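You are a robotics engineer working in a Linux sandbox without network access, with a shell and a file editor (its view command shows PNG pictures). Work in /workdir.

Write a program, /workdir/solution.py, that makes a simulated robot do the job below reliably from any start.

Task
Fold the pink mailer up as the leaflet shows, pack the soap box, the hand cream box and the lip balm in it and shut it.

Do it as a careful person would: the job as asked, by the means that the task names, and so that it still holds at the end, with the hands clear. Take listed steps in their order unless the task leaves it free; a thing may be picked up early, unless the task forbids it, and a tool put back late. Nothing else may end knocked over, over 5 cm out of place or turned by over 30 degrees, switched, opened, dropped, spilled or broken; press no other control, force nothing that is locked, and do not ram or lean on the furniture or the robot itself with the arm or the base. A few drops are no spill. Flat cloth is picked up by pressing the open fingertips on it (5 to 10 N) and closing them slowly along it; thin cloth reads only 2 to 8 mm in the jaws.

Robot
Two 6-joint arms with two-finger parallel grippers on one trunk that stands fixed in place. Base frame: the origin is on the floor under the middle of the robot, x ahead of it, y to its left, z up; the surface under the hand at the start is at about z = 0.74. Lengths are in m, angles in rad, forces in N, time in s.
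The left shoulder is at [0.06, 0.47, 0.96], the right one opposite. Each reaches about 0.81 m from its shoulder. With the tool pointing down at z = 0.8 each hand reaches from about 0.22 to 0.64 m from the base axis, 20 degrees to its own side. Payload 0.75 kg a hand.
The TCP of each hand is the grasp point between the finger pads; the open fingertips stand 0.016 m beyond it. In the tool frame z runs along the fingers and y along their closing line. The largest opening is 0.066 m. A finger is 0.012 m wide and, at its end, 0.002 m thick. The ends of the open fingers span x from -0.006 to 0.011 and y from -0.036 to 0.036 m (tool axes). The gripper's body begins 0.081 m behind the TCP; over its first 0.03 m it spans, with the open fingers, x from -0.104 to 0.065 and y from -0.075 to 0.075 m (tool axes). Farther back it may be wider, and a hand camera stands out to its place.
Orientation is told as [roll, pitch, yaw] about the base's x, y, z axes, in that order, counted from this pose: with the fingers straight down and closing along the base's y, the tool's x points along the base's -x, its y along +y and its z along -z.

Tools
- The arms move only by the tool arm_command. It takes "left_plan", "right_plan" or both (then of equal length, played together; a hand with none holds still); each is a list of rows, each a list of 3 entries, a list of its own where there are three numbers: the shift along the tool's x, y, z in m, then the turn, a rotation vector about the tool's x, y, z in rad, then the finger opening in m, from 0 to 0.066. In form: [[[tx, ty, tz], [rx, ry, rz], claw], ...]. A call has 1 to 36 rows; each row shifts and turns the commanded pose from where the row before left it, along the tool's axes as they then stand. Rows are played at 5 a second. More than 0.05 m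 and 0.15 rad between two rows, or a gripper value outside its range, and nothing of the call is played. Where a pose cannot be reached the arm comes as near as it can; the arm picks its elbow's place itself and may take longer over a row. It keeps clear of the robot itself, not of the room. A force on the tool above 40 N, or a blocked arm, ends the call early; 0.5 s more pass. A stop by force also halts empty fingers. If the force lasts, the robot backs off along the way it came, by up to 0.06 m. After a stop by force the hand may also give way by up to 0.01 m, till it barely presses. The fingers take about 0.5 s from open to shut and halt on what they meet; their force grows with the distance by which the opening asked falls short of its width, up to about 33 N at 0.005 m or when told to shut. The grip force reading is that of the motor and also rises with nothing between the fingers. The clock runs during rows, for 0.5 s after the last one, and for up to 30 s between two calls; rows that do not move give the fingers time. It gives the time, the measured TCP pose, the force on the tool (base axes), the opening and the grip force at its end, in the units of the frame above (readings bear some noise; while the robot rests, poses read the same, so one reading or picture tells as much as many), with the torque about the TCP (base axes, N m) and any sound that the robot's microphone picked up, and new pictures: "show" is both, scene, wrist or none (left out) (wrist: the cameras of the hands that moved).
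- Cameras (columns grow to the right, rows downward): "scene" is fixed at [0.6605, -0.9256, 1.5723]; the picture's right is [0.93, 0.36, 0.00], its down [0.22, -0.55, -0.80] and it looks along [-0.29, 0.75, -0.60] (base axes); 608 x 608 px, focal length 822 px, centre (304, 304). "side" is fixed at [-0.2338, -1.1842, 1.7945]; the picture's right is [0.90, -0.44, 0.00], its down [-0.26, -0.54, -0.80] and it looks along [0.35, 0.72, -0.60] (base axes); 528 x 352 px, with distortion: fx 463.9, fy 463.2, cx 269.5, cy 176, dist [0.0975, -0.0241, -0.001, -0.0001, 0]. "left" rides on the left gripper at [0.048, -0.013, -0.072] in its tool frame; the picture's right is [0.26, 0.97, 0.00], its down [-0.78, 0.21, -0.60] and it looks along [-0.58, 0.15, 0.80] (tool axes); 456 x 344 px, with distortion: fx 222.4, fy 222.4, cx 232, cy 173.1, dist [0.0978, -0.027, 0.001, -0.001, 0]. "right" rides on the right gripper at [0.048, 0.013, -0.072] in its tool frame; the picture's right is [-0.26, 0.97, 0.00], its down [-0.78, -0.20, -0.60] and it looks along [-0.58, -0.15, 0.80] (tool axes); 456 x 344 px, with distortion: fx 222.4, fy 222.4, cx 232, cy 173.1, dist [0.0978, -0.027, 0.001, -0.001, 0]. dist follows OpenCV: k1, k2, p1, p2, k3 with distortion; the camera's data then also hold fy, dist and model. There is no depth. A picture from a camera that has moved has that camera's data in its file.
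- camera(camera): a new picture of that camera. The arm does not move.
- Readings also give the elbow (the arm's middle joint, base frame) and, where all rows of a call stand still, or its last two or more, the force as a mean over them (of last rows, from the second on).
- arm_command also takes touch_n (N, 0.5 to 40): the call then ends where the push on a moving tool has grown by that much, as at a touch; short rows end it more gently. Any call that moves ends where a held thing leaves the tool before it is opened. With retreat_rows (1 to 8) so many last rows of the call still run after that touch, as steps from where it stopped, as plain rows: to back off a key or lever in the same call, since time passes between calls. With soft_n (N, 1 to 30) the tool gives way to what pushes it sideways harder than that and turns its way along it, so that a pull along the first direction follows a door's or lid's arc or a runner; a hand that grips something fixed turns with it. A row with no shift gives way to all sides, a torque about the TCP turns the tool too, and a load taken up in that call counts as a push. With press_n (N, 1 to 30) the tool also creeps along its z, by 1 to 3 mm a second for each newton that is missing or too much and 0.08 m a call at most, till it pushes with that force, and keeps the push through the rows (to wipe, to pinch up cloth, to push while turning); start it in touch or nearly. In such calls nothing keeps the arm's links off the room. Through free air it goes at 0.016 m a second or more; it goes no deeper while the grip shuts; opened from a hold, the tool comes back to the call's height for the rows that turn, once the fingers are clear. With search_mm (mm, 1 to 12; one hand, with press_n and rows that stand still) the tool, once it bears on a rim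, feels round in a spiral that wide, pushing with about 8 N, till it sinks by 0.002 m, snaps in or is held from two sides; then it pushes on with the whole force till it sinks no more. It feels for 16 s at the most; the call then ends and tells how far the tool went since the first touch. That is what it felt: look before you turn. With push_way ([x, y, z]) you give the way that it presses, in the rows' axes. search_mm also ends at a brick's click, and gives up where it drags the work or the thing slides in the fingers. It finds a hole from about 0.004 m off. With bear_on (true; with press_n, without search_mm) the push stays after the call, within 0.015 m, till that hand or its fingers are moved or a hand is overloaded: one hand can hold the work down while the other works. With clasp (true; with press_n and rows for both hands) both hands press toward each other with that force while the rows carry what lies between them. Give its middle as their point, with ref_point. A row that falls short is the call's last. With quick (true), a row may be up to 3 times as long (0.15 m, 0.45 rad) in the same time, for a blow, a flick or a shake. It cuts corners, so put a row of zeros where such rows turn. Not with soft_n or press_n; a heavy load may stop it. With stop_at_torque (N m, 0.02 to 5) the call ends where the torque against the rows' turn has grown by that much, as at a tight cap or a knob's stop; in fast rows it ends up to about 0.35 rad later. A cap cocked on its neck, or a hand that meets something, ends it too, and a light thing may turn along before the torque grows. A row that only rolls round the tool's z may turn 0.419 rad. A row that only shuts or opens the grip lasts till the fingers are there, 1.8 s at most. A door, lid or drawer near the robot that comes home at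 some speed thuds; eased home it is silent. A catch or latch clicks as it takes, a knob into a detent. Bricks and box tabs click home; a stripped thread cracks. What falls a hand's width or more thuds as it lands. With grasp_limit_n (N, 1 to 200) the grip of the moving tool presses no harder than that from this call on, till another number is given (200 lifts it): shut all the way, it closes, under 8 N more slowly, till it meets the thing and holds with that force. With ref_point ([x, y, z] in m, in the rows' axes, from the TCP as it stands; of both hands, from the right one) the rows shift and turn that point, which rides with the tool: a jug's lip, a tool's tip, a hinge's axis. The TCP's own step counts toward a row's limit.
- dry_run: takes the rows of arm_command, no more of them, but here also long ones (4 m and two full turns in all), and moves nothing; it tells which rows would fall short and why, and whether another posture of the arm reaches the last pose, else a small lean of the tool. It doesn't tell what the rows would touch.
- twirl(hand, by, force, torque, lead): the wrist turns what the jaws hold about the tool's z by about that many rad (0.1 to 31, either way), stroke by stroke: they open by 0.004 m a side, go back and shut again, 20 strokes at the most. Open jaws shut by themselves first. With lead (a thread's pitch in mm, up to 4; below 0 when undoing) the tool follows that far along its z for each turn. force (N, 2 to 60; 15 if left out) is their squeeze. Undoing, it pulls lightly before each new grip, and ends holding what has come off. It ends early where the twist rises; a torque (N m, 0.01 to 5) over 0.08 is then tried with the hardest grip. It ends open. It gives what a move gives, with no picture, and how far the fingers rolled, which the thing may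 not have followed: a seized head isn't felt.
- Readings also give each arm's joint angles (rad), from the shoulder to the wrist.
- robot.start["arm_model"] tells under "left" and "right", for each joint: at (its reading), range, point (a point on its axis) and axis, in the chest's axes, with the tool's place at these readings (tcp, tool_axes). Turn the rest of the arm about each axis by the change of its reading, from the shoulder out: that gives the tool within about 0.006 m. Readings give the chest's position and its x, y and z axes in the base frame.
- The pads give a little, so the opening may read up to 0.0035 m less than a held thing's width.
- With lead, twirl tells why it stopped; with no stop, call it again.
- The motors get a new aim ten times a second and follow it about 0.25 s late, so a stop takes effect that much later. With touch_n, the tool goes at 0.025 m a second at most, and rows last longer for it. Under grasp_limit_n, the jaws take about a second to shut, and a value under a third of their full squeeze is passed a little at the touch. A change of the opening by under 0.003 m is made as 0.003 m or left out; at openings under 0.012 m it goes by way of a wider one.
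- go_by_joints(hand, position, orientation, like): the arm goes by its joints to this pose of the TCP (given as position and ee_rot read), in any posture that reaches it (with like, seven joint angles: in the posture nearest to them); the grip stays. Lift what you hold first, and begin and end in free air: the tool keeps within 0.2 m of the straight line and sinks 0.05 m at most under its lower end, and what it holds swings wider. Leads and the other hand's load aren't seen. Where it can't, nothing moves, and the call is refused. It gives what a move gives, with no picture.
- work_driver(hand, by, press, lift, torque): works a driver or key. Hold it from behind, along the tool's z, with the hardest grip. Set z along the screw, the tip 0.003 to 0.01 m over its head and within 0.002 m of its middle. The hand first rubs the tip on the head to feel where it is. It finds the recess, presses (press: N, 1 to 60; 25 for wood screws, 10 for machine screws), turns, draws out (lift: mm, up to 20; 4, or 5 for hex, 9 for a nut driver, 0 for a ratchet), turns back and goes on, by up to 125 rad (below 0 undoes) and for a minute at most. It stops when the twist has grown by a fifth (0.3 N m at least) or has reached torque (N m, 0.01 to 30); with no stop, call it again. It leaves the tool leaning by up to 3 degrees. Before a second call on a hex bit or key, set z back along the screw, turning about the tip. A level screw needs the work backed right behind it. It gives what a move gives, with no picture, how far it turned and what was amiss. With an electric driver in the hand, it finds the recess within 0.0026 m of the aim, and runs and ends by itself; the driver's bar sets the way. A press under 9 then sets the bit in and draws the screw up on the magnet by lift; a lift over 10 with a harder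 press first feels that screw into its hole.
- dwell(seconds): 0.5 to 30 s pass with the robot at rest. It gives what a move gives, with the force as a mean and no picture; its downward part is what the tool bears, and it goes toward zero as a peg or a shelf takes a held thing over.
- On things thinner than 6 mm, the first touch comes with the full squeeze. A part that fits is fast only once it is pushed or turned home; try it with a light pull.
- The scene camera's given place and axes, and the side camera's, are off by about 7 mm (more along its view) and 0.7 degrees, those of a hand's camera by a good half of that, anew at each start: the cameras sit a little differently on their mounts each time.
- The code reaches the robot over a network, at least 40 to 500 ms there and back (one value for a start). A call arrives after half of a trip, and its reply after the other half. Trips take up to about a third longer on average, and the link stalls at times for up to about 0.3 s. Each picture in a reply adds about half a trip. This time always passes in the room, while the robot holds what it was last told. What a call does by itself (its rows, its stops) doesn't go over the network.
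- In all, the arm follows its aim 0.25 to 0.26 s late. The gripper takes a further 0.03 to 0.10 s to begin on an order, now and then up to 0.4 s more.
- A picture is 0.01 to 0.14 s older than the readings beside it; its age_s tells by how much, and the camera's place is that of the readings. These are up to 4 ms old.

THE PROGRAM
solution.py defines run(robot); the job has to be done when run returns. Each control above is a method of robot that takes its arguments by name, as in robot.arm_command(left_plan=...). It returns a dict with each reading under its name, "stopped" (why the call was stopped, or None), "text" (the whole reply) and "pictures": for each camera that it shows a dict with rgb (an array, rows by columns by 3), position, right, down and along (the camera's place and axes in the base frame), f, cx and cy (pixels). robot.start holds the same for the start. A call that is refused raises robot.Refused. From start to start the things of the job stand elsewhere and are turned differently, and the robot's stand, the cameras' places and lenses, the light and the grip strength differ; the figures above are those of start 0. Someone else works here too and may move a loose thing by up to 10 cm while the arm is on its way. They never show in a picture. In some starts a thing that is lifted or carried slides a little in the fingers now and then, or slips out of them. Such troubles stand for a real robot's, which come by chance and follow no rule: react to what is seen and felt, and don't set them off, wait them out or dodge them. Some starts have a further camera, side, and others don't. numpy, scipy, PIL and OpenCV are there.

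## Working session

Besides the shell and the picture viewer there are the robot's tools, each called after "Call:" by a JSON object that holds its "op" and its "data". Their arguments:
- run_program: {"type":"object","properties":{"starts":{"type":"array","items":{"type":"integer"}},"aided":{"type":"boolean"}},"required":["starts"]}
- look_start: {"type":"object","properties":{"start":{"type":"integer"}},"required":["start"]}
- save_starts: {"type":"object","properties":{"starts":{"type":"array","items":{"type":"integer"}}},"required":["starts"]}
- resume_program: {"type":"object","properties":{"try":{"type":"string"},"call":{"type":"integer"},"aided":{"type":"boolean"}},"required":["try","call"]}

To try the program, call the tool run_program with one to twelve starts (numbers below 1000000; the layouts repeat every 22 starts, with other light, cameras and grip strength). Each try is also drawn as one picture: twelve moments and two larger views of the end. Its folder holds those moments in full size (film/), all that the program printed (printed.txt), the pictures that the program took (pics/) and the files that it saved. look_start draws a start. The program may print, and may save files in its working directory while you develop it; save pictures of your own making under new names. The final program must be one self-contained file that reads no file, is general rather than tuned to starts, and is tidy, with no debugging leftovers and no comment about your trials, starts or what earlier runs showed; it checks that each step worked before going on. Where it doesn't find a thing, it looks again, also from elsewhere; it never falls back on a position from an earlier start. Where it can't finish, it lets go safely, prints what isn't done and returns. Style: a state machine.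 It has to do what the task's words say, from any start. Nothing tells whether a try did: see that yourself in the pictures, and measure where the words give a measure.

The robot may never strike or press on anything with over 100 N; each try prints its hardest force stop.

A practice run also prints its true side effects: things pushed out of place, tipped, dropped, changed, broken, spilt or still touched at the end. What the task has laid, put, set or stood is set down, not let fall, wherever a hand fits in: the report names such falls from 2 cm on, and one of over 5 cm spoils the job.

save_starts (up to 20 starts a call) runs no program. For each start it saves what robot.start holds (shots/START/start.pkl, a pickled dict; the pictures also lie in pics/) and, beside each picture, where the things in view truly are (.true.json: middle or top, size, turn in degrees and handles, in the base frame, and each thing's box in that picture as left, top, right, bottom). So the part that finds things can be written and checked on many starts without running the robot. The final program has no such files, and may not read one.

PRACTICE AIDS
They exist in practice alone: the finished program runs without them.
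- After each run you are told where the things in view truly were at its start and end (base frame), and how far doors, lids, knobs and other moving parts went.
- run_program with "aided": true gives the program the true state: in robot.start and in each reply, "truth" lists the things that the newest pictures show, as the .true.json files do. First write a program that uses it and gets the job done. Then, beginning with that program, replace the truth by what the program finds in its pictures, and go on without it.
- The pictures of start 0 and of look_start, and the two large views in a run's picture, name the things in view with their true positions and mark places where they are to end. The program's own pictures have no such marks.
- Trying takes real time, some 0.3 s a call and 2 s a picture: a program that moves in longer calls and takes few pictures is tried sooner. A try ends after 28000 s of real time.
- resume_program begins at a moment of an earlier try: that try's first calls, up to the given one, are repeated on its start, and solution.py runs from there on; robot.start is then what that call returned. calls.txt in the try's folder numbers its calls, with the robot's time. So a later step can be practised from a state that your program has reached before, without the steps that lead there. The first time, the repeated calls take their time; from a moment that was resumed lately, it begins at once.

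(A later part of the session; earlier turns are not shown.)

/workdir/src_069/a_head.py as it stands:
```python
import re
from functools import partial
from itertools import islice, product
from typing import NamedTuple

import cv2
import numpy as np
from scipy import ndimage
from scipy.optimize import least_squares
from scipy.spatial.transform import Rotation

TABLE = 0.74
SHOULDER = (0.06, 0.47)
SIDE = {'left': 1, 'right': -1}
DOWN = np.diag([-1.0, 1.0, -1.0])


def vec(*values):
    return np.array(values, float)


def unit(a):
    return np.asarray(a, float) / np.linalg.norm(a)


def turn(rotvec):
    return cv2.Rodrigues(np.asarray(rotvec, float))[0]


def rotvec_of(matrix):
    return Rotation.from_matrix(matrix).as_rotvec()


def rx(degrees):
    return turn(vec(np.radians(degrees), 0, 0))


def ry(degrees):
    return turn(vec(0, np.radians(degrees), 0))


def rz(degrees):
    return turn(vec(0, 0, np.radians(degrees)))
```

```bash
cd /workdir && cat src/a_head.py src/d_arm.py src/f_bench.py
```

```text
import re
from collections import Counter
from contextlib import suppress
from functools import partial
from itertools import islice, product
from typing import Callable, NamedTuple

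import cv2
import numpy as np
from scipy import ndimage
from scipy.optimize import least_squares
from scipy.spatial import KDTree
from scipy.spatial.transform import Rotation

TABLE = 0.74
SHOULDER = (0.06, 0.47)
SIDE = {'left': 1, 'right': -1}
DOWN = np.diag([-1.0, 1.0, -1.0])


def vec(*values):
    return np.array(values, float)


def unit(a):
    return np.asarray(a, float) / np.linalg.norm(a)


def turn(rotvec):
    return cv2.Rodrigues(np.asarray(rotvec, float))[0]


def rotvec_of(matrix):
    return Rotation.from_matrix(matrix).as_rotvec()


def rx(degrees):
    return turn(vec(np.radians(degrees), 0, 0))


def ry(degrees):
    return turn(vec(0, np.radians(degrees), 0))


def rz(degrees):
    return turn(vec(0, 0, np.radians(degrees)))
# ---------------------------------------------------------------- the arms

OPEN = 0.066
FINGERTIP = vec(0.004, 0, 0.016)
JOINTS = [0, 1, 3, 4, 5, 6]
STIFFNESS = vec(90, 230, 250, 45, 85, 15)
# Boxes in the tool's frame (mm): rail, camera, bracket and wrist; then a finger's sections (x range, thickness, z range).
BODY = [(-32, 25, 0, 75, -95, -66), (25, 65, 0, 35, -110, -60), (-104, -32, 0, 22, -130, -92), (-35, 35, 0, 35, -230, -95)]
FINGER = [(-7, 12, 7, 2, 16), (-14, 15, 12, -12, 2), (-21, 19, 18, -27, -12), (-28, 22, 24, -66, -27)]


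def tool_axes(toward_wrist, closing):
    """The tool's axes, from the direction of the wrist as seen from the fingertips and the rough closing line."""
    z = -unit(toward_wrist)
    x = unit(np.cross(closing, z))
    return np.column_stack([x, np.cross(z, x), z])


class Aim(NamedTuple):
    """A true pose of a hand, told by a fingertip: that on the tool's +y or -y side, or (0) the point between them.

    push is the force (N, base axes) that the fingertip is to exert there.
    """
    point: np.ndarray
    axes: np.ndarray
    gap: float
    finger: int = 0
    push: np.ndarray = vec(0, 0, 0)

    @property
    def tcp(self):
        return self.point - self.axes @ (FINGERTIP + (0, self.finger * self.gap / 2, 0))

    def told_by(self, finger):
        return self._replace(point=self.point + self.axes[:, 1] * (finger - self.finger) * self.gap / 2, finger=finger)

    def shifted(self, shift):
        return self._replace(point=self.point + shift)

    def drawn_back(self, distance):
        return self.shifted(-distance * self.axes[:, 2])

    def relaxed(self):
        return self._replace(push=vec(0, 0, 0))

    def toward(self, other, share):
        start = self.told_by(other.finger)
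        return Aim(start.point + (other.point - start.point) * share,
                   turn(rotvec_of(other.axes @ start.axes.T) * share) @ start.axes,
                   start.gap + (other.gap - start.gap) * share, other.finger,
                   start.push + (other.push - start.push) * share)

    def clearance(self, points):
        """How far (m) the gripper with its cameras and the wrist stand from the nearest of the points."""
        fingers = [(x0, x1, self.gap * 500, self.gap * 500 + thick, z0, z1) for x0, x1, thick, z0, z1 in FINGER]
        boxes = np.array(BODY + fingers).reshape(-1, 3, 2) / 1000
        near = (points[np.linalg.norm(points - self.tcp, axis=1) < 0.28] - self.tcp) @ self.axes
        near[:, 1] = np.abs(near[:, 1])
        beyond = np.maximum(boxes[:, None, :, 0] - near, near - boxes[:, None, :, 1])
        return np.linalg.norm(np.maximum(beyond, 0), axis=2).min(initial=0.1)


class Arm:
    """One arm: its kinematics, the errors of its readings, and the lead that makes up for its joints' friction."""

    def __init__(self, hand, start):
        self.hand, self.side = hand, SIDE[hand]
        model = start['arm_model'][hand]
        chest, frame = np.array(start['chest position']), np.array(start['chest axes'])
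        self.rest = np.array(model['at'])[JOINTS]
        self.limits = np.array(model['range'])[JOINTS].T
        self.pivots = chest + np.array(model['point'])[JOINTS] @ frame
        self.hinges = np.array([unit(axis) for axis in np.array(model['axis'])[JOINTS] @ frame])
        self.rest_tcp = chest + np.array(model['tcp']) @ frame
        self.rest_axes = Rotation.from_matrix((np.array(model['tool_axes']) @ frame).T).as_matrix()
        self.offsets, self.calibrated, self.mount = np.zeros(6), np.zeros(6), np.zeros(6)
        self.band, self.sag = np.radians([0.3, 0.6, 0.5, 0.35, 0.3, 0.4]), np.zeros(6)
        self.note(start)
        self.halt(self.gap)

    def note(self, reply):
        self.joints = np.array(reply[f'{self.hand}_joint angles'])[JOINTS]
        self.gap = float(np.clip(reply[f'{self.hand}_finger_gap'], 0, OPEN))
        self.force = np.array(reply[f'{self.hand}_wrist_force'])

    def halt(self, gap):
        """Takes the pose that is read for the one that was commanded."""
        self.sent, self.wanted = self.joints.copy(), self.joints.copy()
        self.drift, self.trim, self.load = np.zeros(6), np.zeros(6), np.zeros(6)
        self.aim = self.where()._replace(gap=gap)

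    def set_offsets(self, offsets):
        """Takes new errors for the joints' readings; the hand stays where it is."""
        self.offsets = offsets
        self.aim = self.pose_at(self.wanted, self.aim.gap).told_by(self.aim.finger)._replace(push=self.aim.push)

    def forward(self, joints):
        """The TCP's place and axes, and their Jacobian."""
        R, t, hinges, pivots = np.eye(3), np.zeros(3), [], []
        for hinge, pivot, angle in zip(self.hinges, self.pivots, joints - self.rest):
            hinges.append(R @ hinge)
            pivots.append(R @ pivot + t)
            step = turn(hinges[-1] * angle)
            R, t = step @ R, step @ (t - pivots[-1]) + pivots[-1]
        tcp = R @ self.rest_tcp + t
        return tcp, R @ self.rest_axes, np.hstack([np.cross(hinges, tcp - np.array(pivots)), hinges]).T

    def inverse(self, aim, joints):
        """The readings, near the given ones, at which the hand truly stands at the aim, or as near as it comes."""
        low, high = self.limits + vec(0.05, -0.05)[:, None]
        low[2] = 0.3
        for _ in range(12):
            tcp, axes, jacobian = self.forward(joints + self.offsets)
            scale = vec(1, 1, 1, 0.1, 0.1, 0.1)
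            miss, jacobian = np.r_[aim.tcp - tcp, rotvec_of(aim.axes @ axes.T)] * scale, jacobian * scale[:, None]
            if np.linalg.norm(miss) < 1e-4:
                break
            step = np.linalg.solve(jacobian.T @ jacobian + 2e-5 * np.eye(6), jacobian.T @ miss)
            if joints[2] + step[2] < low[2]:
                jacobian[:, 2] = 0
                step = np.linalg.solve(jacobian.T @ jacobian + 2e-4 * np.eye(6), jacobian.T @ miss)
            joints = np.clip(joints + step, low, high)
        return joints

    def pose_at(self, joints, gap):
        tcp, axes, _ = self.forward(joints + self.offsets)
        return Aim(tcp + axes @ FINGERTIP, axes, gap)

    def miss(self, aim, joints):
        """How far (m) the hand stands from the aim at these readings; a turn counts as its arc at 0.1 m."""
        pose = self.pose_at(joints, aim.gap)
        return np.linalg.norm(pose.tcp - aim.tcp) + 0.1 * np.linalg.norm(rotvec_of(pose.axes @ aim.axes.T))

    def posture(self, aim):
        """The readings that reach the aim with the wrist bent the usual way."""
        found = []
        for roll in 0, -2, 2:
            joints = np.r_[self.rest[:5], roll]
            start = self.pose_at(joints, aim.gap)
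            for share in np.linspace(0.2, 1, 5):
                joints = self.inverse(start.toward(aim, share), joints)
            if joints[4] < 0:
                joints[3:] = joints[3] - np.copysign(np.pi, joints[3]), -joints[4], joints[5] - np.copysign(np.pi, joints[5])
                joints = self.inverse(aim, joints)
            found.append(joints)
            if self.miss(aim, joints) < 0.001:
                break
        return min(found, key=lambda joints: self.miss(aim, joints))

    def reaches(self, aim):
        """Whether the hand gets to the aim with play to spare in its joints."""
        joints = self.posture(aim)
        return self.miss(aim, joints) < 0.001 and joints[2] > 0.5 and joints[4] > 0.25 and abs(joints[5]) < 2.9

    def route(self, aims):
        """Fills in aims between the given ones where the hand has to turn far, so that its wrist can follow."""
        last, joints, out = self.aim, self.wanted, []
        for aim in aims:
            goal = self.posture(aim)
            count = int(np.abs(goal - joints)[3:].max() / 0.4) + 1
            for share in np.linspace(0, 1, count + 1)[1:-1]:
                out.append(last.told_by(0).toward(aim.told_by(0), share)._replace(
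                    axes=self.forward(joints + (goal - joints) * share + self.offsets)[1]))
            out.append(aim)
            last, joints = aim, goal
        return out

    def where(self, finger=0):
        """Where the hand truly is."""
        return self.pose_at(self.joints, self.gap).told_by(finger)

    def lag(self):
        """From the hand to its aim."""
        return self.aim.tcp - self.where().tcp

    def command(self, aim):
        """Carries the command on to the aim; gives the joint angles and the opening to ask for."""
        joints = self.inverse(aim, self.wanted)
        load = self.forward(joints)[2].T @ np.r_[aim.push, np.cross(aim.point - aim.tcp, aim.push)] / STIFFNESS
        self.drift = np.clip(self.drift + (joints + load - self.wanted - self.load) / np.radians(0.15), -1, 1)
        self.trim *= np.exp(-np.abs(joints - self.wanted) / 0.05)
        self.aim, self.wanted, self.load = aim, joints, load
        return joints + load + self.sag + self.band * self.drift + self.trim, float(np.clip(aim.gap, 0, OPEN))

    def row(self, joints):
        """The shift and the turn from the last command to these joint angles."""
        before, axes, _ = self.forward(self.sent)
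        after, new_axes, _ = self.forward(joints)
        return (after - before) @ axes, rotvec_of(axes.T @ new_axes)

    def learn_friction(self):
        """After a move through free air: how far the joints trail."""
        miss = np.clip(self.wanted + self.trim - self.joints, -0.01, 0.01) * (np.abs(self.drift) > 0.99)
        self.sag += 0.1 * miss
        self.band = np.clip(self.band + 0.15 * miss * self.drift, 0.002, 0.03)

    def correct(self):
        """Sets the next row to take up what is left between the hand and its aim."""
        miss = self.wanted - self.joints
        way = np.where(np.abs(miss) > np.radians(0.06), np.sign(miss), 0)
        self.trim += np.where(way * self.drift > 0.99, miss, 0)
        self.drift = np.where(way != 0, way, self.drift)


class Mishap(Exception):
    """A step did not go as planned."""


class Hands:
    """Moves the two arms along straight lines between aims."""

    def __init__(self, robot):
        self.robot = robot
        self.left, self.right = Arm('left', robot.start), Arm('right', robot.start)
        self.reply = robot.start
        self.clicks = 0

    def other(self, arm):
        return self.right if arm is self.left else self.left

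    def note(self, reply):
        self.reply = reply
        self.clicks += reply['text'].count('click')
        self.left.note(reply)
        self.right.note(reply)

    @staticmethod
    def add_rows(rows, commands):
        """Adds the row, or as many as its length needs, that takes each arm to its command."""
        steps = [arm.row(joints) for arm, (joints, _) in commands.items()]
        count = 1 + int(max(max(np.linalg.norm(shift) / 0.045, np.linalg.norm(turned) / 0.135) for shift, turned in steps))
        for arm, (joints, gap) in commands.items():
            for between in np.linspace(arm.sent, joints, count + 1)[1:]:
                shift, turned = arm.row(between)
                rows[arm].append([shift.tolist(), turned.tolist(), gap])
                arm.sent = between

    def play(self, paths, step=0.03, rest=0, holding=False, **options):
        """Takes each arm through its aims, side by side, by at most step (m) a row; rest rows stand still.

        Unless a hand is holding something, card that slips out from between its fingers does not end the move.
        """
        stages = [dict(zip(paths, aims)) for aims in zip(*paths.values())]
        rows, beginnings = {arm: [] for arm in paths}, []
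        for stage in stages:
            beginnings.append(len(next(iter(rows.values()))))
            starts = {arm: arm.aim.told_by(aim.finger) for arm, aim in stage.items()}
            count = int(np.ceil(max(max(np.linalg.norm(aim.point - starts[arm].point) / step,
                                        np.linalg.norm(aim.tcp - starts[arm].tcp) / 0.033,
                                        np.linalg.norm(aim.push - starts[arm].push) / 6,
                                        np.linalg.norm(rotvec_of(aim.axes.T @ starts[arm].axes)) / 0.1, 1)
                                    for arm, aim in stage.items()) - 1e-6))
            for i in range(1, count + 1):
                self.add_rows(rows, {arm: arm.command(starts[arm].toward(aim, i / count)) for arm, aim in stage.items()})
        for arm, plan in rows.items():
            plan += [[[0, 0, 0], [0, 0, 0], plan[-1][2]]] * rest
        length = len(next(iter(rows.values())))
        for first in range(0, length, 36):
            plans = {f'{arm.hand}_plan': plan[first:first + 36] for arm, plan in rows.items()}
            now = {name: value for name, value in options.items() if name != 'show' or first + 36 >= length}
            self.note(self.robot.arm_command(**plans, **now))
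            trouble = self.reply['stopped'] or 'out of reach' in self.reply['text'] and 'a hand cannot get there'
            if trouble:
                idle = {arm: [arm.aim] * len(stages) for arm in (self.left, self.right) if arm not in paths}
                for arm in self.left, self.right:
                    arm.halt(arm.aim.gap if arm in idle else arm.gap if arm.gap > 0.004 else 0)
                if holding or 'left the tool' not in trouble:
                    raise Mishap(trouble)
                row = re.search(r'row (\d+)', trouble)
                stage = np.searchsorted(beginnings, first + (int(row[1]) if row else 36)) - 1
                return self.play({arm: aims[stage:] for arm, aims in (paths | idle).items()}, step, rest, **options)

    def go(self, arm, *aims, **options):
        self.play({arm: aims}, **options)

    def travel(self, arm, *aims, **options):
        """A move that ends in free air."""
        self.go(arm, *arm.route(aims), **options)
        arm.learn_friction()

    def travel_both(self, aims):
        routes = {arm: arm.route([aim]) for arm, aim in aims.items()}
        length = max(map(len, routes.values()))
        self.play({arm: route + route[-1:] * (length - len(route)) for arm, route in routes.items()})

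    def settle(self, arm, tolerance=0.002):
        """Brings a hand in free air to within the tolerance of its aim."""
        for _ in range(4):
            if np.linalg.norm(arm.lag()) < tolerance:
                break
            arm.correct()
            self.go(arm, arm.aim)

    def wait(self, seconds):
        self.note(self.robot.dwell(seconds=seconds))
# ---------------------------------------------------------------- moves that all steps share

WORK_X, WORK_Y = 0.395, 0.02
PLATFORM = np.array([(0.18, y, z) for y in np.arange(-0.6, 0.6, 0.02) for z in (0.79, 0.81, 0.83)])


class Bench:
    """What the robot knows of the table, and its basic moves. Places, directions and forces are told in the mailer's frame."""

    def __init__(self, robot):
        self.robot = robot
        self.hands = Hands(robot)
        self.eyes = Eyes(robot, self.hands)
        self.arms = self.left, self.right = self.hands.left, self.hands.right
        self.mailer = None
        self.far = None     # how far ahead the blank reached: the leaflet's stand may begin just beyond
        self.items, self.clutter = {}, np.zeros((0, 3))
        self.attempt = 0    # how often the present step has been tried before

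    def note_folds(self, folds):
        self.mailer = self.mailer.folded(folds)

    def at(self, place, wrist, closing, gap=OPEN, finger=0, push=(0, 0, 0)):
        return Aim(self.mailer.point(*place), self.mailer.axes @ tool_axes(wrist, closing), gap, finger, self.mailer.axes @ push)

    def on(self, panel, folds, place, wrist, closing, gap, finger=0, push=(0, 0, 0)):
        """An aim that rides on a panel; its place and directions are told on the flat blank, from the card's middle plane."""
        R, t = self.mailer.folded(folds).frames()[panel]
        return Aim(R @ place / 1000 + t, R @ tool_axes(wrist, closing), gap, finger, self.mailer.axes @ push)

    def against(self, panel, folds, place, wrist, closing, gap, finger=0, force=0, off=0):
        """An aim with a fingertip on a panel's outer face (place on the flat blank), which pushes square to it."""
        R, t = self.mailer.folded(folds).frames()[panel]
        return Aim(R @ vec(*place, -CARD / 2 - off) / 1000 + t, self.mailer.axes @ tool_axes(wrist, closing), gap, finger, R[:, 2] * force)

    def beside(self, aim, u, v, w):
        return aim.shifted(self.mailer.axes @ vec(u, v, w) / 1000)

    @staticmethod
    def parked(arm):
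        return Aim(vec(0.32, 0.3 * arm.side, 0.98), DOWN, OPEN)

    def obstacles(self, but=None):
        things = [self.mailer] + [item for name, item in self.items.items() if name != but]
        points = np.vstack([self.clutter, PLATFORM, face_points(self.mailer)] + [rim_points(thing)[::3] for thing in things])
        return points[points[:, 2] > TABLE + 0.008]

    def move_clear(self, arm, goal, rises, but=None, **options):
        """Takes the lowest of the clear ways up, across and down to the goal."""
        start, obstacles, ways = arm.aim.relaxed(), self.obstacles(but), []
        turning_place = vec(0.33, 0.27 * arm.side, 0)
        for rise, detour in product(rises, (False, True)):
            height = max(start.point[2], goal.point[2], TABLE + rise)
            stops = [start] + [start._replace(point=turning_place), goal._replace(point=turning_place)] * detour + [goal]
            aims = arm.route([aim._replace(point=vec(*aim.point[:2], height)) for aim in stops] + [goal])
            room = min(a.toward(b, share).clearance(obstacles) for a, b in zip(aims[:-2], aims[1:]) for share in (0.25, 0.5, 0.75, 1))
            ways.append((room, aims))
            if room > 0.02:
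                break
        self.hands.travel(arm, *max(ways, key=lambda way: way[0])[1], **options)

    def bear(self, arm, force):
        """Aims at where the fingertip has got to, so that it presses down with just that force."""
        self.hands.go(arm, arm.aim._replace(point=arm.where(arm.aim.finger).point, push=vec(0, 0, -force)))

    def insist(self, arm, ways):
        """Leads the aim on, along those of the mailer's axes that are marked, until the hand has got to where it was sent."""
        goal = arm.aim.tcp
        for _ in range(4):
            miss = self.mailer.axes @ ((goal - arm.where().tcp) @ self.mailer.axes * ways)
            if np.linalg.norm(miss) < 0.003 or np.linalg.norm(arm.force) > 22:
                break
            self.hands.go(arm, arm.aim.shifted(miss * min(0.8, 0.008 / np.linalg.norm(miss))), step=0.004)

    def land(self, arm, aim, force):
        """Lowers a fingertip onto the surface at the aim and presses on it."""
        self.hands.travel(arm, self.beside(aim, 0, 0, 8), step=0.02)
        self.hands.settle(arm)
        for depth in range(1, 14, 2):
            self.hands.go(arm, self.beside(aim, 0, 0, -depth), step=0.004)
            if arm.lag()[2] < -0.0032:
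                break
        else:
            raise Mishap('a fingertip found nothing to press on')
        log('   land', depth, arm.lag() * 1000, arm.force)
        self.bear(arm, force)

    def hold(self, arm, u, v, wrist, closing, force):
        """Holds the card down on the table with the tips of the shut fingers."""
        aim = self.at((u, v, CARD), wrist, closing, 0)
        self.hands.travel(arm, self.beside(arm.aim, 0, 0, 40), self.beside(aim, 0, 0, 50))
        self.land(arm, aim, force)

    def let_go(self, arm, height):
        self.hands.go(arm, arm.aim.relaxed(), self.beside(arm.aim.relaxed(), 0, 0, height), step=0.015)

    def pinch(self, aims):
        """Shuts the fingers on the card."""
        self.hands.play({arm: [aim._replace(gap=0)] for arm, aim in aims.items()}, rest=3, grasp_limit_n=200)
        st(self, 'pinched', *aims)
        if any(not 0.0008 < arm.gap < 0.008 for arm in aims):
            raise Mishap('the fingers missed the card')

    def withdraw(self, arm, gap, distance):
        """Lets go, and backs out along the fingers."""
        free = arm.where()._replace(gap=arm.aim.gap)
        self.hands.go(arm, free, free._replace(gap=gap), rest=2)
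        self.hands.go(arm, arm.aim.drawn_back(distance))

    def viewpoint(self, arm, target, toward_camera, distance):
        """The aim at which a hand's camera looks at the target (base frame), with the fingers hanging below it."""
        along = -unit(toward_camera)
        down = unit(vec(0, 0, -1) + along * along[2])
        position, axes = self.eyes.in_tool[arm]
        tool = np.column_stack([np.cross(-down, along), -down, along]) @ axes.T
        return Aim(target - along * distance + tool @ (FINGERTIP - position), tool, OPEN)

    def look(self, arms, slack, folds=None):
        """Measures the mailer's place, known within slack (m), and the named folds, each known within a range. Gives the views."""
        views = self.eyes.from_room() + [self.eyes.from_hand(arm) for arm in arms]
        mailer, fit = self.eyes.track(views, self.mailer, slack, folds)
        if fit.share < 0.62 and len(arms) == 2:
            others = [self.eyes.track(views, guess, 0.015, folds) for guess in search_mailer(views, self.mailer)]
            mailer, fit = max([(mailer, fit)] + others, key=lambda found: found[1].agree)
        seen(self, mailer, fit, views)
        if fit.share < 0.45:
            raise Mishap('the mailer is not seen where it was')
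        self.eyes.adopt(views, fit)
        self.mailer = mailer
        return views

    def look_from(self, arm, slack, folds=None):
        self.hands.travel(arm, self.viewpoint(arm, self.mailer.point(20, 60 * arm.side, 30), self.mailer.axes @ (-0.3, arm.side, 1.1), 0.28))
        self.look([arm], slack, folds)

    def look_around(self, folds=None, slack=0.01):
        ahead = (-0.3, -0.5, -0.15)[self.attempt % 3]
        for arm in self.arms:
            self.hands.travel(arm, self.viewpoint(arm, self.mailer.point(20, 0, 30), (ahead, arm.side, 1.1), 0.33))
        return self.look(self.arms, slack, folds)

    def survey(self):
        """Finds the flat blank, and measures the errors of the arms and cameras against it."""
        for arm in self.arms:
            self.hands.travel(arm, self.parked(arm))
        views = self.eyes.from_room()
        if self.attempt == 0:
            blank = search_blank(views + [View(picture) for picture in self.robot.start['pictures'].values()])
        else:
            for arm in self.arms:
                self.hands.travel(arm, self.viewpoint(arm, vec(0.3 + 0.03 * self.attempt, 0, TABLE), (0, 0.6 * arm.side, 1), 0.4))
            blank = search_blank(views + [self.eyes.from_hand(arm) for arm in self.arms])
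            self.hands.travel_both({arm: self.parked(arm) for arm in self.arms})
        if blank is None:
            raise Mishap('the mailer is not in sight')
        self.far = min(self.far or 1, rim_points(blank)[:, 0].max())
        for arm in self.arms:
            s = arm.side
            for (x, y, z), wrist, closing in (((30, 150, 170), (0.4, 0.1, 1), (0, 1, 0)), ((-20, 90, 130), (0.1, 0.6, 1), (0, 1, 0)),
                                              ((0, 90, 150), (-0.3, 0.1, 1), (s, 0, 0)), ((60, 170, 170), (0.1, 0.2, 1), (s, 0, 0))):
                self.hands.travel(arm, Aim(blank.origin + vec(x, s * y, z) / 1000, tool_axes(vec(1, s, 1) * wrist, closing), OPEN))
                views.append(self.eyes.from_hand(arm))
            self.hands.travel(arm, self.parked(arm))
        if shifted_between(views[0], self.eyes.from_room()[0], blank):
            raise Mishap('the mailer was moved while it was measured')
        self.mailer = self.eyes.calibrate(views, blank)
```

```bash
cd /workdir && cat src/i_job.py src/e_eyes.py harness.py; cat lv.sh
```

```text
# ---------------------------------------------------------------- the job, as a state machine

TRIES = 5


class State(NamedTuple):
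    act: Callable       # does the step
    check: Callable     # looks, and tells whether the step is done
    then: str           # the next state if it is
    otherwise: str = '' # and if it is not: this one again, unless another is named


class Job(Packing):
    def __init__(self, robot):
        super().__init__(robot)
        self.state, self.tries = 'find the mailer', Counter()

    def states(self):
        left, right = self.arms
        lid = {'lid': (-20, 10), 'left wing': (0, 30)}

        def stand(folds, least):
            return partial(self.folds_stand, folds, least)

        def ears(arm):
            names = [f'{arm.hand} {wall} ear' for wall in ('front', 'back')]
            return stand({'front': (65, 95), 'back': (60, 90)} | dict.fromkeys(names, (-18, 102)), dict.fromkeys(names, 62))

        def flap(arm):
            return stand({f'{arm.hand} outer': (0, 45)}, {f'{arm.hand} outer': 9})

        return {
            'find the mailer': State(self.survey, lambda: self.mailer is not None, 'find the things to pack'),
            'find the things to pack': State(self.scan, lambda: len(self.items) == len(SHAPES), 'make room'),
            'make room': State(self.make_room, self.room_made, 'lay the blank straight', 'find the things to pack'),
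            'lay the blank straight': State(self.lay_straight, lambda: abs(self.mailer.yaw) < 6, "lift the lid's wing"),
            "lift the lid's wing": State(self.lift_wing_if_flat, stand({'left wing': (0, 50)}, {'left wing': 12}), 'raise the back wall'),
            'raise the back wall': State(self.raise_back, stand({'back': (0, 70), 'lid': (-10, 10), 'left wing': (0, 40)}, {'back': 25}),
                                         'fold the back wall', "lift the lid's wing"),
            'fold the back wall': State(self.fold_back, stand({'back': (20, 92)} | lid, {'back': 68}), 'fold the front wall'),
            'fold the front wall': State(self.fold_front, stand({'front': (0, 96), 'back': (65, 90), 'left front ear': (-25, 5),
                                                                 'right front ear': (-25, 5)} | lid, {'front': 72}), 'fold the left ears'),
            'fold the left ears': State(partial(self.fold_ears, left), ears(left), 'fold the right ears'),
            'fold the right ears': State(partial(self.fold_ears, right), ears(right), 'lift the right side'),
            'lift the right side': State(partial(self.lift_flap, right), flap(right), 'lift the left side'),
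            'lift the left side': State(partial(self.lift_flap, left), flap(left), 'lock the left wall'),
            'lock the left wall': State(partial(self.fold_wall, left), partial(self.wall_stands, left), 'lock the right wall'),
            'lock the right wall': State(partial(self.fold_wall, right), partial(self.wall_stands, right), 'pack the soap box'),
            'pack the soap box': State(partial(self.pack, 'soap box'), partial(self.is_packed, 'soap box'), 'pack the hand cream box'),
            'pack the hand cream box': State(partial(self.pack, 'hand cream box'), partial(self.is_packed, 'hand cream box'), 'pack the lip balm'),
            'pack the lip balm': State(partial(self.pack, 'lip balm'), partial(self.is_packed, 'lip balm'), "fold the lid's wings in"),
            "fold the lid's wings in": State(self.fold_wings_if_out, self.wings_are_in, 'shut the lid'),
            'shut the lid': State(self.shut_lid, stand({'lid': (20, 92), 'tuck': (-6, 96)}, {'lid': 86, 'tuck': 80}), 'done',
                                  "fold the lid's wings in"),
        }

    def folds_stand(self, folds, least):
        self.look_around(folds)
        return all(self.mailer.folds[name] >= angle for name, angle in least.items())

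    def make_room(self):
        for name in sorted(self.in_the_way(), key=lambda name: self.room_from_folding(self.items[name])):
            self.move_aside(name)

    def room_made(self):
        return len(self.items) == len(SHAPES) and (self.attempt >= 2 or not self.in_the_way())

    def lay_straight(self):
        self.look_around()
        self.slide_to(self.flat_place())

    def lift_wing_if_flat(self):
        if self.mailer.folds['left wing'] < 12:
            self.slide_to(self.flat_place())
            self.lift_wing()

    def wall_stands(self, arm):
        names = [f'{arm.hand} {part}' for part in ('outer', 'top', 'inner')]
        if self.mailer.folds[names[0]] > 89:
            return self.folds_stand({'lid': (-15, 5), names[0]: (20, 92)}, {names[0]: 80})
        return self.folds_stand({'back': (60, 90)} | dict.fromkeys(names, (0, 90)), dict.fromkeys(names, 75))

    def is_packed(self, name):
        views = self.look_around({'lid': (-15, 5), 'left wing': (0, 20), 'right wing': (-5, 10)})
        if seen_in_box(views, name, self.mailer):
            self.packed.add(name)
        return name in self.packed

    def wings_are_in(self):
        return self.folds_stand({'lid': (-12, 84), 'left wing': (0, 90), 'right wing': (0, 90)}, {'lid': 26, 'left wing': 78, 'right wing': 78})

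    def fold_wings_if_out(self):
        if self.mailer.folds['lid'] < 26 or min(self.mailer.folds['left wing'], self.mailer.folds['right wing']) < 78:
            self.fold_wings()

    def back_off(self):
        """Sets down what is held, lets go of the card and draws both hands clear."""
        if self.loaded and self.loaded.gap > 0.01:
            with suppress(Mishap):
                self.hands.go(self.loaded, self.loaded.aim._replace(point=vec(*self.loaded.aim.point[:2], TABLE + 0.003)), step=0.01, touch_n=8)
        self.loaded = None
        for arm in sorted(self.arms, key=lambda arm: -arm.aim.push[2]):
            near = np.vstack([face_points(self.mailer), self.obstacles()]) if self.mailer else PLATFORM
            with suppress(Mishap):
                if arm.where().clearance(near) < 0.03 or arm.where().point[2] < TABLE + 0.08:
                    self.withdraw(arm, arm.gap + 0.012 * (arm.gap > 0.0008), 0.09)
            with suppress(Mishap):
                if self.mailer:
                    self.move_clear(arm, self.parked(arm), (0.12, 0.25))

    def try_step(self, state):
        try:
            state.act()
        except (Mishap, self.robot.Refused) as trouble:
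            print(f'{self.state}: {trouble}')
            log('MISHAP', trouble)
            self.back_off()
        try:
            return state.check()
        except (Mishap, self.robot.Refused) as trouble:
            print(f'{self.state}: {trouble}')
            log('MISHAP', trouble)
            self.back_off()
            return False

    def run(self):
        states = self.states()
        while self.state != 'done' and self.tries[self.state] < TRIES:
            save(self)
            state, self.attempt = states[self.state], self.tries[self.state]
            self.tries[self.state] += 1
            self.state = state.then if self.try_step(state) else state.otherwise or self.state
        self.back_off()
        if self.state != 'done':
            print('Not done:', ', '.join(list(states)[list(states).index(self.state):]))


def run(robot):
    Job(robot).run()
# ---------------------------------------------------------------- looking

PLAY = np.radians([0.15, 0.2, 0.2, 0.7, 0.5, 0.5])


class Eyes:
    """Takes pictures and keeps the cameras' true poses."""

    def __init__(self, robot, hands):
        self.robot, self.hands = robot, hands
        self.room = {name: None for name in ('scene', 'side') if name in robot.start['pictures']}
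        self.in_tool = {}
        for arm in hands.left, hands.right:
            tcp, axes, _ = arm.forward(arm.joints)
            position, camera = View(robot.start['pictures'][arm.hand]).given
            self.in_tool[arm] = (position - tcp) @ axes, axes.T @ camera

    def from_room(self):
        views = []
        for name, pose in self.room.items():
            views.append(View(self.robot.camera(camera=name)['pictures'][name]))
            views[-1].name, views[-1].arm, views[-1].pose = name, None, pose or views[-1].given
        return views

    def from_hand(self, arm):
        reply = self.robot.camera(camera=arm.hand)
        view = View(reply['pictures'][arm.hand])
        tcp, axes, _ = arm.forward(arm.joints)
        view.name, view.arm, view.joints, view.gap = arm.hand, arm, arm.joints, arm.gap
        view.in_tool = (view.given[0] - tcp) @ axes, axes.T @ view.given[1]
        view.pose = self.hand_camera(view, arm.offsets)
        return view

    @staticmethod
    def hand_camera(view, offsets):
        tcp, axes, _ = view.arm.forward(view.joints + offsets)
        position, turned = nudged(view.in_tool, view.arm.mount)
        return tcp + axes @ position, axes @ turned

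    def calibrate(self, views, blank):
        """Measures the errors of arms and cameras against the flat blank. Gives the blank's place, or None."""
        arms = self.hands.left, self.hands.right
        for arm in arms:
            mount = fit_mount([view for view in views if view.arm is arm])
            if mount is None:
                return None
            arm.mount = mount
        measured = []
        for view in views:
            rough = self.hand_camera(view, view.arm.offsets) if view.arm else view.given
            sigmas = [0.012] * 3 + [0.05 if view.arm else 0.015] * 3
            reaches = (40, 30, 24, 16, 10, 6, 4, 3) if view.arm else (20, 14, 10, 6, 4, 3)
            fit = refine([view], lambda p: (blank, [nudged(rough, p)]), sigmas, reaches)
            if fit.share > 0.6 and fit.agree > 60:
                if view.arm:
                    tcp, _, jacobian = view.arm.forward(view.joints)
                    jacobian[:3] += np.cross(jacobian[3:].T, rough[0] - tcp).T
                    spread = (jacobian * PLAY ** 2) @ jacobian.T + np.diag([0.0007] * 3 + [0.002] * 3) ** 2
                else:
                    spread = np.diag([0.008] * 3 + [0.012] * 3) ** 2
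                whiten = np.linalg.inv(np.linalg.cholesky(fit.covariance + spread))
                measured.append((view, nudged(rough, fit.values), whiten))
        if any(sum(view.arm is arm for view, _, _ in measured) < 3 for arm in arms):
            return None

        def carried(pose, change):
            return blank.origin + vec(*change[:2], 0) + rz(change[2]) @ (pose[0] - blank.origin), rz(change[2]) @ pose[1]

        def residuals(x):
            offsets = dict(zip(arms, (x[3:9], x[9:15])))
            out = [x[3:] / np.radians(2)]
            for view, pose, whiten in measured:
                model = self.hand_camera(view, offsets[view.arm]) if view.arm else view.given
                seen = carried(pose, x)
                out.append(whiten @ np.r_[model[0] - seen[0], rotvec_of(model[1] @ seen[1].T)])
            for arm in arms:
                joints = np.mean([view.joints for view in views if view.arm is arm], axis=0)
                out.append(arm.forward(joints)[2][:3] @ offsets[arm] / 0.006)
            return np.concatenate(out)

        x = least_squares(residuals, np.zeros(15), loss='soft_l1', f_scale=2, x_scale='jac').x
        for arm, offsets in zip(arms, (x[3:9], x[9:15])):
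            arm.calibrated = offsets
            arm.set_offsets(offsets)
        self.room.update({view.name: carried(pose, x) for view, pose, _ in measured if not view.arm})
        return blank.moved(*x[:3])

    def track(self, views, mailer, slack, folds):
        """Fits the mailer's place (known within slack, m) and the named folds (each known within a range of degrees)."""
        folds = folds or {}
        first = 3 + len(folds)
        for name, (low, high) in folds.items():
            if high - low > 30:
                mailer = max((mailer.folded({name: angle}) for angle in np.arange(low, high + 1, 6.0)),
                             key=lambda guess: overlap(views, guess))

        def state_of(p):
            changes = p[first:].reshape(-1, 6)
            poses = [self.hand_camera(view, view.arm.calibrated + change) if view.arm else nudged(view.pose, change)
                     for view, change in zip(views, changes)]
            return mailer.moved(*p[:3]).folded({name: mailer.folds[name] + d for name, d in zip(folds, p[3:])}), poses

        sigmas = [slack, slack, slack * 400] + [min(10, (high - low) / 2) for low, high in folds.values()]
        for view in views:
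            sigmas += list(PLAY) if view.arm else [0.001] * 6 if self.room[view.name] else [0.008] * 6
        fit = refine(views, state_of, sigmas, (30, 22, 16, 10, 6, 4, 3))
        return state_of(fit.values)[0], fit

    def adopt(self, views, fit):
        """Takes over what a fit of track says about the errors of the arms in their present postures."""
        for view, change in zip(views, fit.values[-6 * len(views):].reshape(-1, 6)):
            if view.arm and fit.share > 0.6:
                view.arm.set_offsets(view.arm.calibrated + change)
                view.pose = self.hand_camera(view, view.arm.offsets)
"""dev only: counts calls, logs, checkpoints, truth"""
import sys,os,pickle,copy,time,numpy as np,cv2,glob
np.set_printoptions(precision=1,suppress=True,linewidth=220)
QUICK=[]
def log(*a):
    with open('log.txt','a') as f: print(*a,file=f)
class Spy:
    def __init__(s,robot,n=0): s.r=robot; s.n=n; s.start=robot.start; s.Refused=robot.Refused; s.last=robot.start; s.truth={}; s.all={}; s.known={}
    def __getstate__(s): return {'n':s.n}
    def __getattr__(s,k):
        if k.startswith('__') or k=='r': raise AttributeError(k)
        f=getattr(s.r,k)
        def g(**kw):
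            r=f(**kw); s.n+=1; s.last=r
            if r.get('stopped'): log(f'  #{s.n} STOP',r['stopped'][:90],r.get('left_wrist_force'),r.get('right_wrist_force'))
            for l in r['text'].split('\n'):
                if any(w in l for w in ('short','sound','click','heard')): log(f'  #{s.n} !',l[:200])
            if r.get('pictures'): s.truth={t['name']:t for t in r.get('truth') or []}
            if k!='camera': s.all={}
            if r.get('pictures'): s.all.update(s.truth); s.known.update(s.truth)
            return r
        return g
STOP=[]
def save(job,tag=None):
    log(f'== {job.robot.n} {job.state} ({job.tries[job.state]}) t={job.hands.reply["time_s"]:.0f}')
    pickle.dump(job,open(f'ck_{tag or job.robot.n}.pkl','wb'))
    if STOP and STOP[0](job): raise Halt
class Halt(Exception): pass
def main(robot,run=None,call=None,stop=None):
    import lib,traceback
    if stop: STOP[:]=[stop]
    j=load(robot,run,call) if run else lib.Job(Spy(robot))
    try: j.run(); log('END',j.state)
    except Halt: log('HALT')
    except Exception: log(traceback.format_exc()[-700:])
    truth(j,('scene',),True)
def seen_items(job,views):
    T=job.robot.known
    log('  items',{n[:4]:(it.centre[:2]*1e3).round().tolist()+([((it.centre[:2]-T[n]['centre'][:2])*1e3).round().tolist()] if n in T else []) for n,it in job.items.items()},len(job.clutter))
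    pickle.dump(views,open(f'scan_{job.robot.n:03d}.pkl','wb'))
def load(robot,run,tag):
    job=pickle.load(open(glob.glob(f'/workdir/runs/{run}*/ck_{tag}.pkl')[0],'rb')); job.robot.__init__(robot,job.robot.n); return job
def short(n): return n.replace('pink mailer ','').replace('left ','L.').replace('right ','R.').replace(' wall','').replace('wall ','')
def truth(job,cams=('scene',),force=False):
    T={}
    if QUICK and not force: return
    for c in cams: job.robot.camera(camera=c); T.update(job.robot.truth)
    m=T.get('pink mailer')
    log(f'  #{job.robot.n} T:',m and (m['centre'],round(m['yaw']+90),m['tilt']),', '.join(f"{short(n)} {t['now']:.0f}" for n,t in T.items() if abs(t.get('now',0))>0.9))
    return T
def st(job,tag,*arms):
    for a in arms:
        w=a.where(a.aim.finger); log(f'#{job.robot.n} {tag}',a.hand[0],'tip',job.mailer.local(w.point),'lag',a.lag()@job.mailer.axes*1000,'F',a.force,'gap %.1f'%(a.gap*1000))

NAMES={'front':'front wall','back':'back wall','lid':'lid','tuck':'tuck flap'}
for h in('left','right'):
    for a,b in(('front ear','front ear'),('back ear','back ear'),('outer','outer wall'),('top','wall top'),('inner','inner wall'),('wing','lid wing')): NAMES[f'{h} {a}']=f'{h} {b}'
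def seen(job,m,fit,views):
    import lib
    T=job.robot.all; t=T.get('pink mailer'); s=''
    if t: s='err %.0f %.0f %.0f|'%((m.x-t['centre'][0])*1000,(m.y-t['centre'][1])*1000,m.yaw-t['yaw']-90)
    for n,v in m.folds.items():
        t=T.get('pink mailer '+NAMES.get(n,'?'))
        if abs(v-job.mailer.folds[n])>.5 or t and abs(t['now']-v)>5: s+=f" {short(n)} {v:.0f}/"+(f"{t['now']:.0f}" if t else '?')
    log(f'  #{job.robot.n} SEEN %.3f %.3f %.0f share %.2f n %d'%(m.x,m.y,m.yaw,fit.share,fit.agree),s)
    ims=[]
    for v in views:
        im=np.ascontiguousarray(v.rgb[:,:,::-1]); k=2 if v.arm else 1.5; im=cv2.resize(im,None,fx=k,fy=k)
        for plate,R,t in m.plates():
            o=plate.outline; d=(o[:,None]+(np.roll(o,-1,0)-o)[:,None]*np.linspace(0,1,6)[:,None]).reshape(-1,3)
            cv2.polylines(im,[np.round(((v.project(d@R.T+t)+.5)*k-.5)*8).astype(np.int32)],True,(0,255,0),1,cv2.LINE_AA,3)
        cv2.imwrite(f'seen_{job.robot.n:03d}_{v.name}.jpg',im)
    pickle.dump((views,m,dict(T)),open(f'views_{job.robot.n:03d}.pkl','wb'))
def wall(j,tag,arm):
    if QUICK: return st(j,tag,arm)
    j.robot.camera(camera=arm.hand); t=dict(j.robot.truth); j.robot.camera(camera='scene'); t.update(j.robot.truth); h=arm.hand
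    a=[t.get('pink mailer '+n,{}).get('now',np.nan) for n in(h+' outer wall',h+' wall top',h+' inner wall','front wall','back wall')]
    log(j.robot.n,tag,np.array(a),'roll %.1f'%(a[1]+a[2]),'gap %.1f'%(arm.gap*1e3),'grip',j.hands.reply[h+'_grasp_force'],'F',arm.force,'tip',j.mailer.local(arm.where(arm.aim.finger).point))
#!/bin/bash
# lv.sh run start from to [width]: log between two checkpoints' calls
awk -v a=$3 -v b=$4 '/^== /{on=($2>=a && $2<b)} on' /workdir/runs/$1_start$2/log.txt | grep -v "^   \(land\|fit\|peak\|mount\)" | sed 's/   */ /g; s/\[ /[/g' | cut -c1-${5:-170}
```

```bash
cd /workdir && ./lv.sh 070 7 400 530 230; echo; ./lv.sh 070 16 640 800 230
```

```text
== 412 lift the left side (0) t=801
 #422 SEEN 0.405 0.023 3 share 0.95 n 1175 err -2 0 0| L.front ear 77/88 R.front ear 102/86 R.back ear 83/72 R.inner 0/6
#428 at edge l tip [-0.5 224.3 1.5] lag [-0. 1.8 -0.8] F [-2.3 12. 0.3] gap 66.0
 #438 SEEN 0.405 0.023 3 share 0.97 n 1554 err -2 1 0| L.front ear 77/88 L.outer 16/15 R.front ear 102/86 R.back ear 83/72 R.inner 0/6
== 438 lock the left wall (0) t=848
 #448 SEEN 0.407 0.025 3 share 0.95 n 1141 err -2 2 0| R.front ear 102/86 R.back ear 83/72 R.inner 0/6
455 raised [84. 66.7 27.3 88.3 72.3] roll 94.0 gap 48.4 grip 0.2 F [-1.7 0.6 4.8] tip [3.1 63.3 74.9]
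#459 pinched r tip [34.5 -96. 46.3] lag [-0.6 -1.3 0.4] F [-1.8 -0.8 -0.6] gap 1.8
 #462 STOP stopped in row 10 (left hand): the held thing left the tool; the commanded pose is now the [0.1, -0.6, 1.1] [-2.2, -1.3, 4.5]
465 rolled [88.8 62.8 100. nan nan] roll 162.8 gap 20.2 grip 1.5 F [-1.6 0.2 1.4] tip [19.2 94.6 38.4]
468 low [88.7 63.5 98.4 nan 91.4] roll 161.9 gap 28.6 grip 0.2 F [-1.4 0.4 2.6] tip [39.3 94. 20.2]
473 pressed [90. 69.7 110.3 nan nan] roll 180.0 gap 9.5 grip 5.7 F [0.7 1.7 28.2] tip [39.7 87.8 11.5]
479 pressed [90. 70.8 109.3 nan nan] roll 180.1 gap 11.3 grip 5.6 F [-5.1 10.5 36.5] tip [39.7 88.6 12.5]
 #483 STOP stopped in row 2 (left hand): the force on the tool passed its limit at 40 N (the readings [-0.9, 2.0, 5.4] [-0.9, 0.4, 1.9]
MISHAP stopped in row 2 (left hand): the force on the tool passed its limit at 40 N (the readings are from after the stop); the commanded pose is now the measured one
 #496 SEEN 0.397 0.024 6 share 0.91 n 1257 err -2 1 1| back 80/? L.front ear 77/88 L.outer 53/51 L.top 61/41 L.inner 86/65 R.front ear 102/86 R.back ear 83/72 R.inner 0/6
== 496 lock the left wall (1) t=952
 #505 SEEN 0.399 0.026 5 share 0.91 n 816 err -1 2 0| L.outer 52/? L.top 61/41 L.inner 86/65 R.front ear 102/86 R.back ear 83/72 R.inner 0/6
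512 raised [50.3 42.8 66.6 88.1 80.7] roll 109.4 gap 47.6 grip 0.3 F [-1.3 1.3 0.5] tip [6.6 65.9 72.4]
#516 pinched r tip [29.7 -96.2 43.8] lag [-1.1 -1.1 -0.2] F [-1.1 -1.8 1.1] gap 1.8
521 rolled [14.1 65.7 92. nan nan] roll 157.7 gap 25.6 grip 0.6 F [0. 1.4 2.5] tip [21.3 99.1 38.8]
524 low [14.8 69.1 108.6 nan 92.4] roll 177.7 gap 28.6 grip 0.0 F [-1.5 0.7 2.8] tip [39.6 93.5 21.3]
529 pressed [30.1 74. 109.2 nan nan] roll 183.2 gap 3.0 grip 5.7 F [-5.3 6.1 31.7] tip [35.9 83.1 13.1]
535 pressed [-0. 52. 121.3 nan 92.2] roll 173.3 gap 9.4 grip 0.1 F [-7. 6.6 33.9] tip [32.3 84.4 8.8]
541 pressed [-0. 30.6 127.6 nan 92.1] roll 158.2 gap 8.5 grip 0.0 F [-0.8 6.4 32.9] tip [38.4 84.1 10.5]
547 pressed [-0. 27.8 124.2 nan 92.1] roll 152.0 gap 9.9 grip 0.0 F [-1.6 1.8 28.2] tip [39. 84.4 9.2]
 #558 SEEN 0.395 0.032 4 share 0.88 n 1197 err -2 0 1| back 80/? L.front ear 77/88 L.outer 8/11 L.top 38/43 L.inner 86/75 R.front ear 102/86 R.back ear 83/72 R.inner 0/6

== 649 lift the left side (0) t=1166
 #659 SEEN 0.399 0.019 1 share 0.87 n 888 err -3 -2 -0| L.front ear 101/86 R.front ear 102/87 R.back ear 89/81 R.outer 18/13 R.inner 0/7
#666 at edge l tip [-2.1 226.3 0.7] lag [1.4 -0. -0.5] F [-2.1 12.1 3.4] gap 65.9
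 #676 SEEN 0.399 0.019 1 share 0.89 n 1444 err -3 -2 -0| L.front ear 101/86 L.back ear 82/70 L.outer 15/15 R.front ear 102/87 R.back ear 89/81 R.inner 0/7
== 676 lock the left wall (0) t=1212
 #685 SEEN 0.400 0.020 1 share 0.87 n 962 err -3 -2 -0| L.outer 16/? R.front ear 102/87 R.back ear 89/81 R.outer 18/13 R.inner 0/7
690 raised [84.5 62.5 30.8 87. 67.9] roll 93.3 gap 47.4 grip 0.1 F [-1.7 2. 5.2] tip [2.5 63.7 75.2]
#694 pinched r tip [40.1 -94.4 50.6] lag [-1.5 -2.9 -1.9] F [-0.5 -2. 0.2] gap 1.9
699 rolled [89.4 68.7 92.1 nan nan] roll 160.8 gap 20.8 grip 2.6 F [-0.8 1.6 4.3] tip [16. 96.6 38.5]
703 low [89.7 69.3 92.4 nan 91.4] roll 161.7 gap 26.9 grip 1.1 F [-2. 1.8 1.1] tip [38.8 94.9 18.8]
708 pressed [89.9 70.7 109.4 nan nan] roll 180.1 gap 9.3 grip 7.8 F [7.2 -0.8 32.2] tip [34.9 91.9 9.4]
714 pressed [89.9 70.5 109.5 nan nan] roll 180.0 gap 10.9 grip 2.2 F [4.3 1.7 31.6] tip [34.3 92.5 9.5]
720 pressed [89.9 70.3 109.8 nan nan] roll 180.1 gap 10.2 grip 2.5 F [7.5 -1.1 29.5] tip [34.1 92.6 9.9]
726 pressed [89.9 70.6 109.5 nan nan] roll 180.1 gap 11.8 grip 1.6 F [4.2 2.7 31.7] tip [34.3 93.4 10. ]
 #737 SEEN 0.401 0.023 -0 share 0.97 n 1244 err -2 -1 -0| L.front ear 101/90 L.outer 90/90 L.top 79/69 L.inner -3/110 R.front ear 102/87 R.back ear 89/83 R.inner 0/7
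== 737 lock the left wall (1) t=1306
 #746 SEEN 0.402 0.024 -0 share 0.95 n 779 err -2 -1 -0| L.outer 90/? L.top 79/69 R.front ear 102/87 R.back ear 89/83 R.outer 18/13 R.inner 0/7
751 raised [89.9 69.4 109.6 86.9 91.3] roll 179.0 gap 47.4 grip 0.1 F [-1.5 2. 0.7] tip [3.3 68.8 70. ]
#757 pinched r tip [23.3 -95.7 38.6] lag [-1.5 -1.7 -0.4] F [-1.5 -1.9 1. ] gap 1.9
762 rolled [89.9 69.2 109.7 nan nan] roll 178.9 gap 20.5 grip 0.0 F [-0.4 0.4 1.6] tip [16.4 95. 37.4]
766 low [89.9 69.2 109.7 nan 91.4] roll 178.9 gap 26.6 grip 0.1 F [-1.2 2. 1.1] tip [40. 95.3 18.4]
771 pressed [90. 70.4 109.7 nan 91.4] roll 180.1 gap 9.3 grip 7.5 F [5.1 0.9 29.2] tip [33.9 89.7 10.5]
777 pressed [89.9 70.5 109.6 nan 91.4] roll 180.1 gap 12.2 grip 3.8 F [3.9 1.4 33.1] tip [34.8 91.6 9.9]
783 pressed [89.9 70.4 109.7 nan 91.4] roll 180.1 gap 11.2 grip 4.9 F [6.5 0.5 31.2] tip [34.3 90.7 10.1]
789 pressed [90. 70.3 109.8 nan 91.4] roll 180.1 gap 12.5 grip 5.0 F [6.3 -0.4 31.6] tip [33.9 91.2 9.4]
 #800 SEEN 0.400 0.022 0 share 0.95 n 1125 err -2 -2 0| lid -9/? L.front ear 101/90 L.top 79/69 L.inner -3/110 R.front ear 102/87 R.back ear 89/83 R.outer 18/13 R.inner 0/7
```

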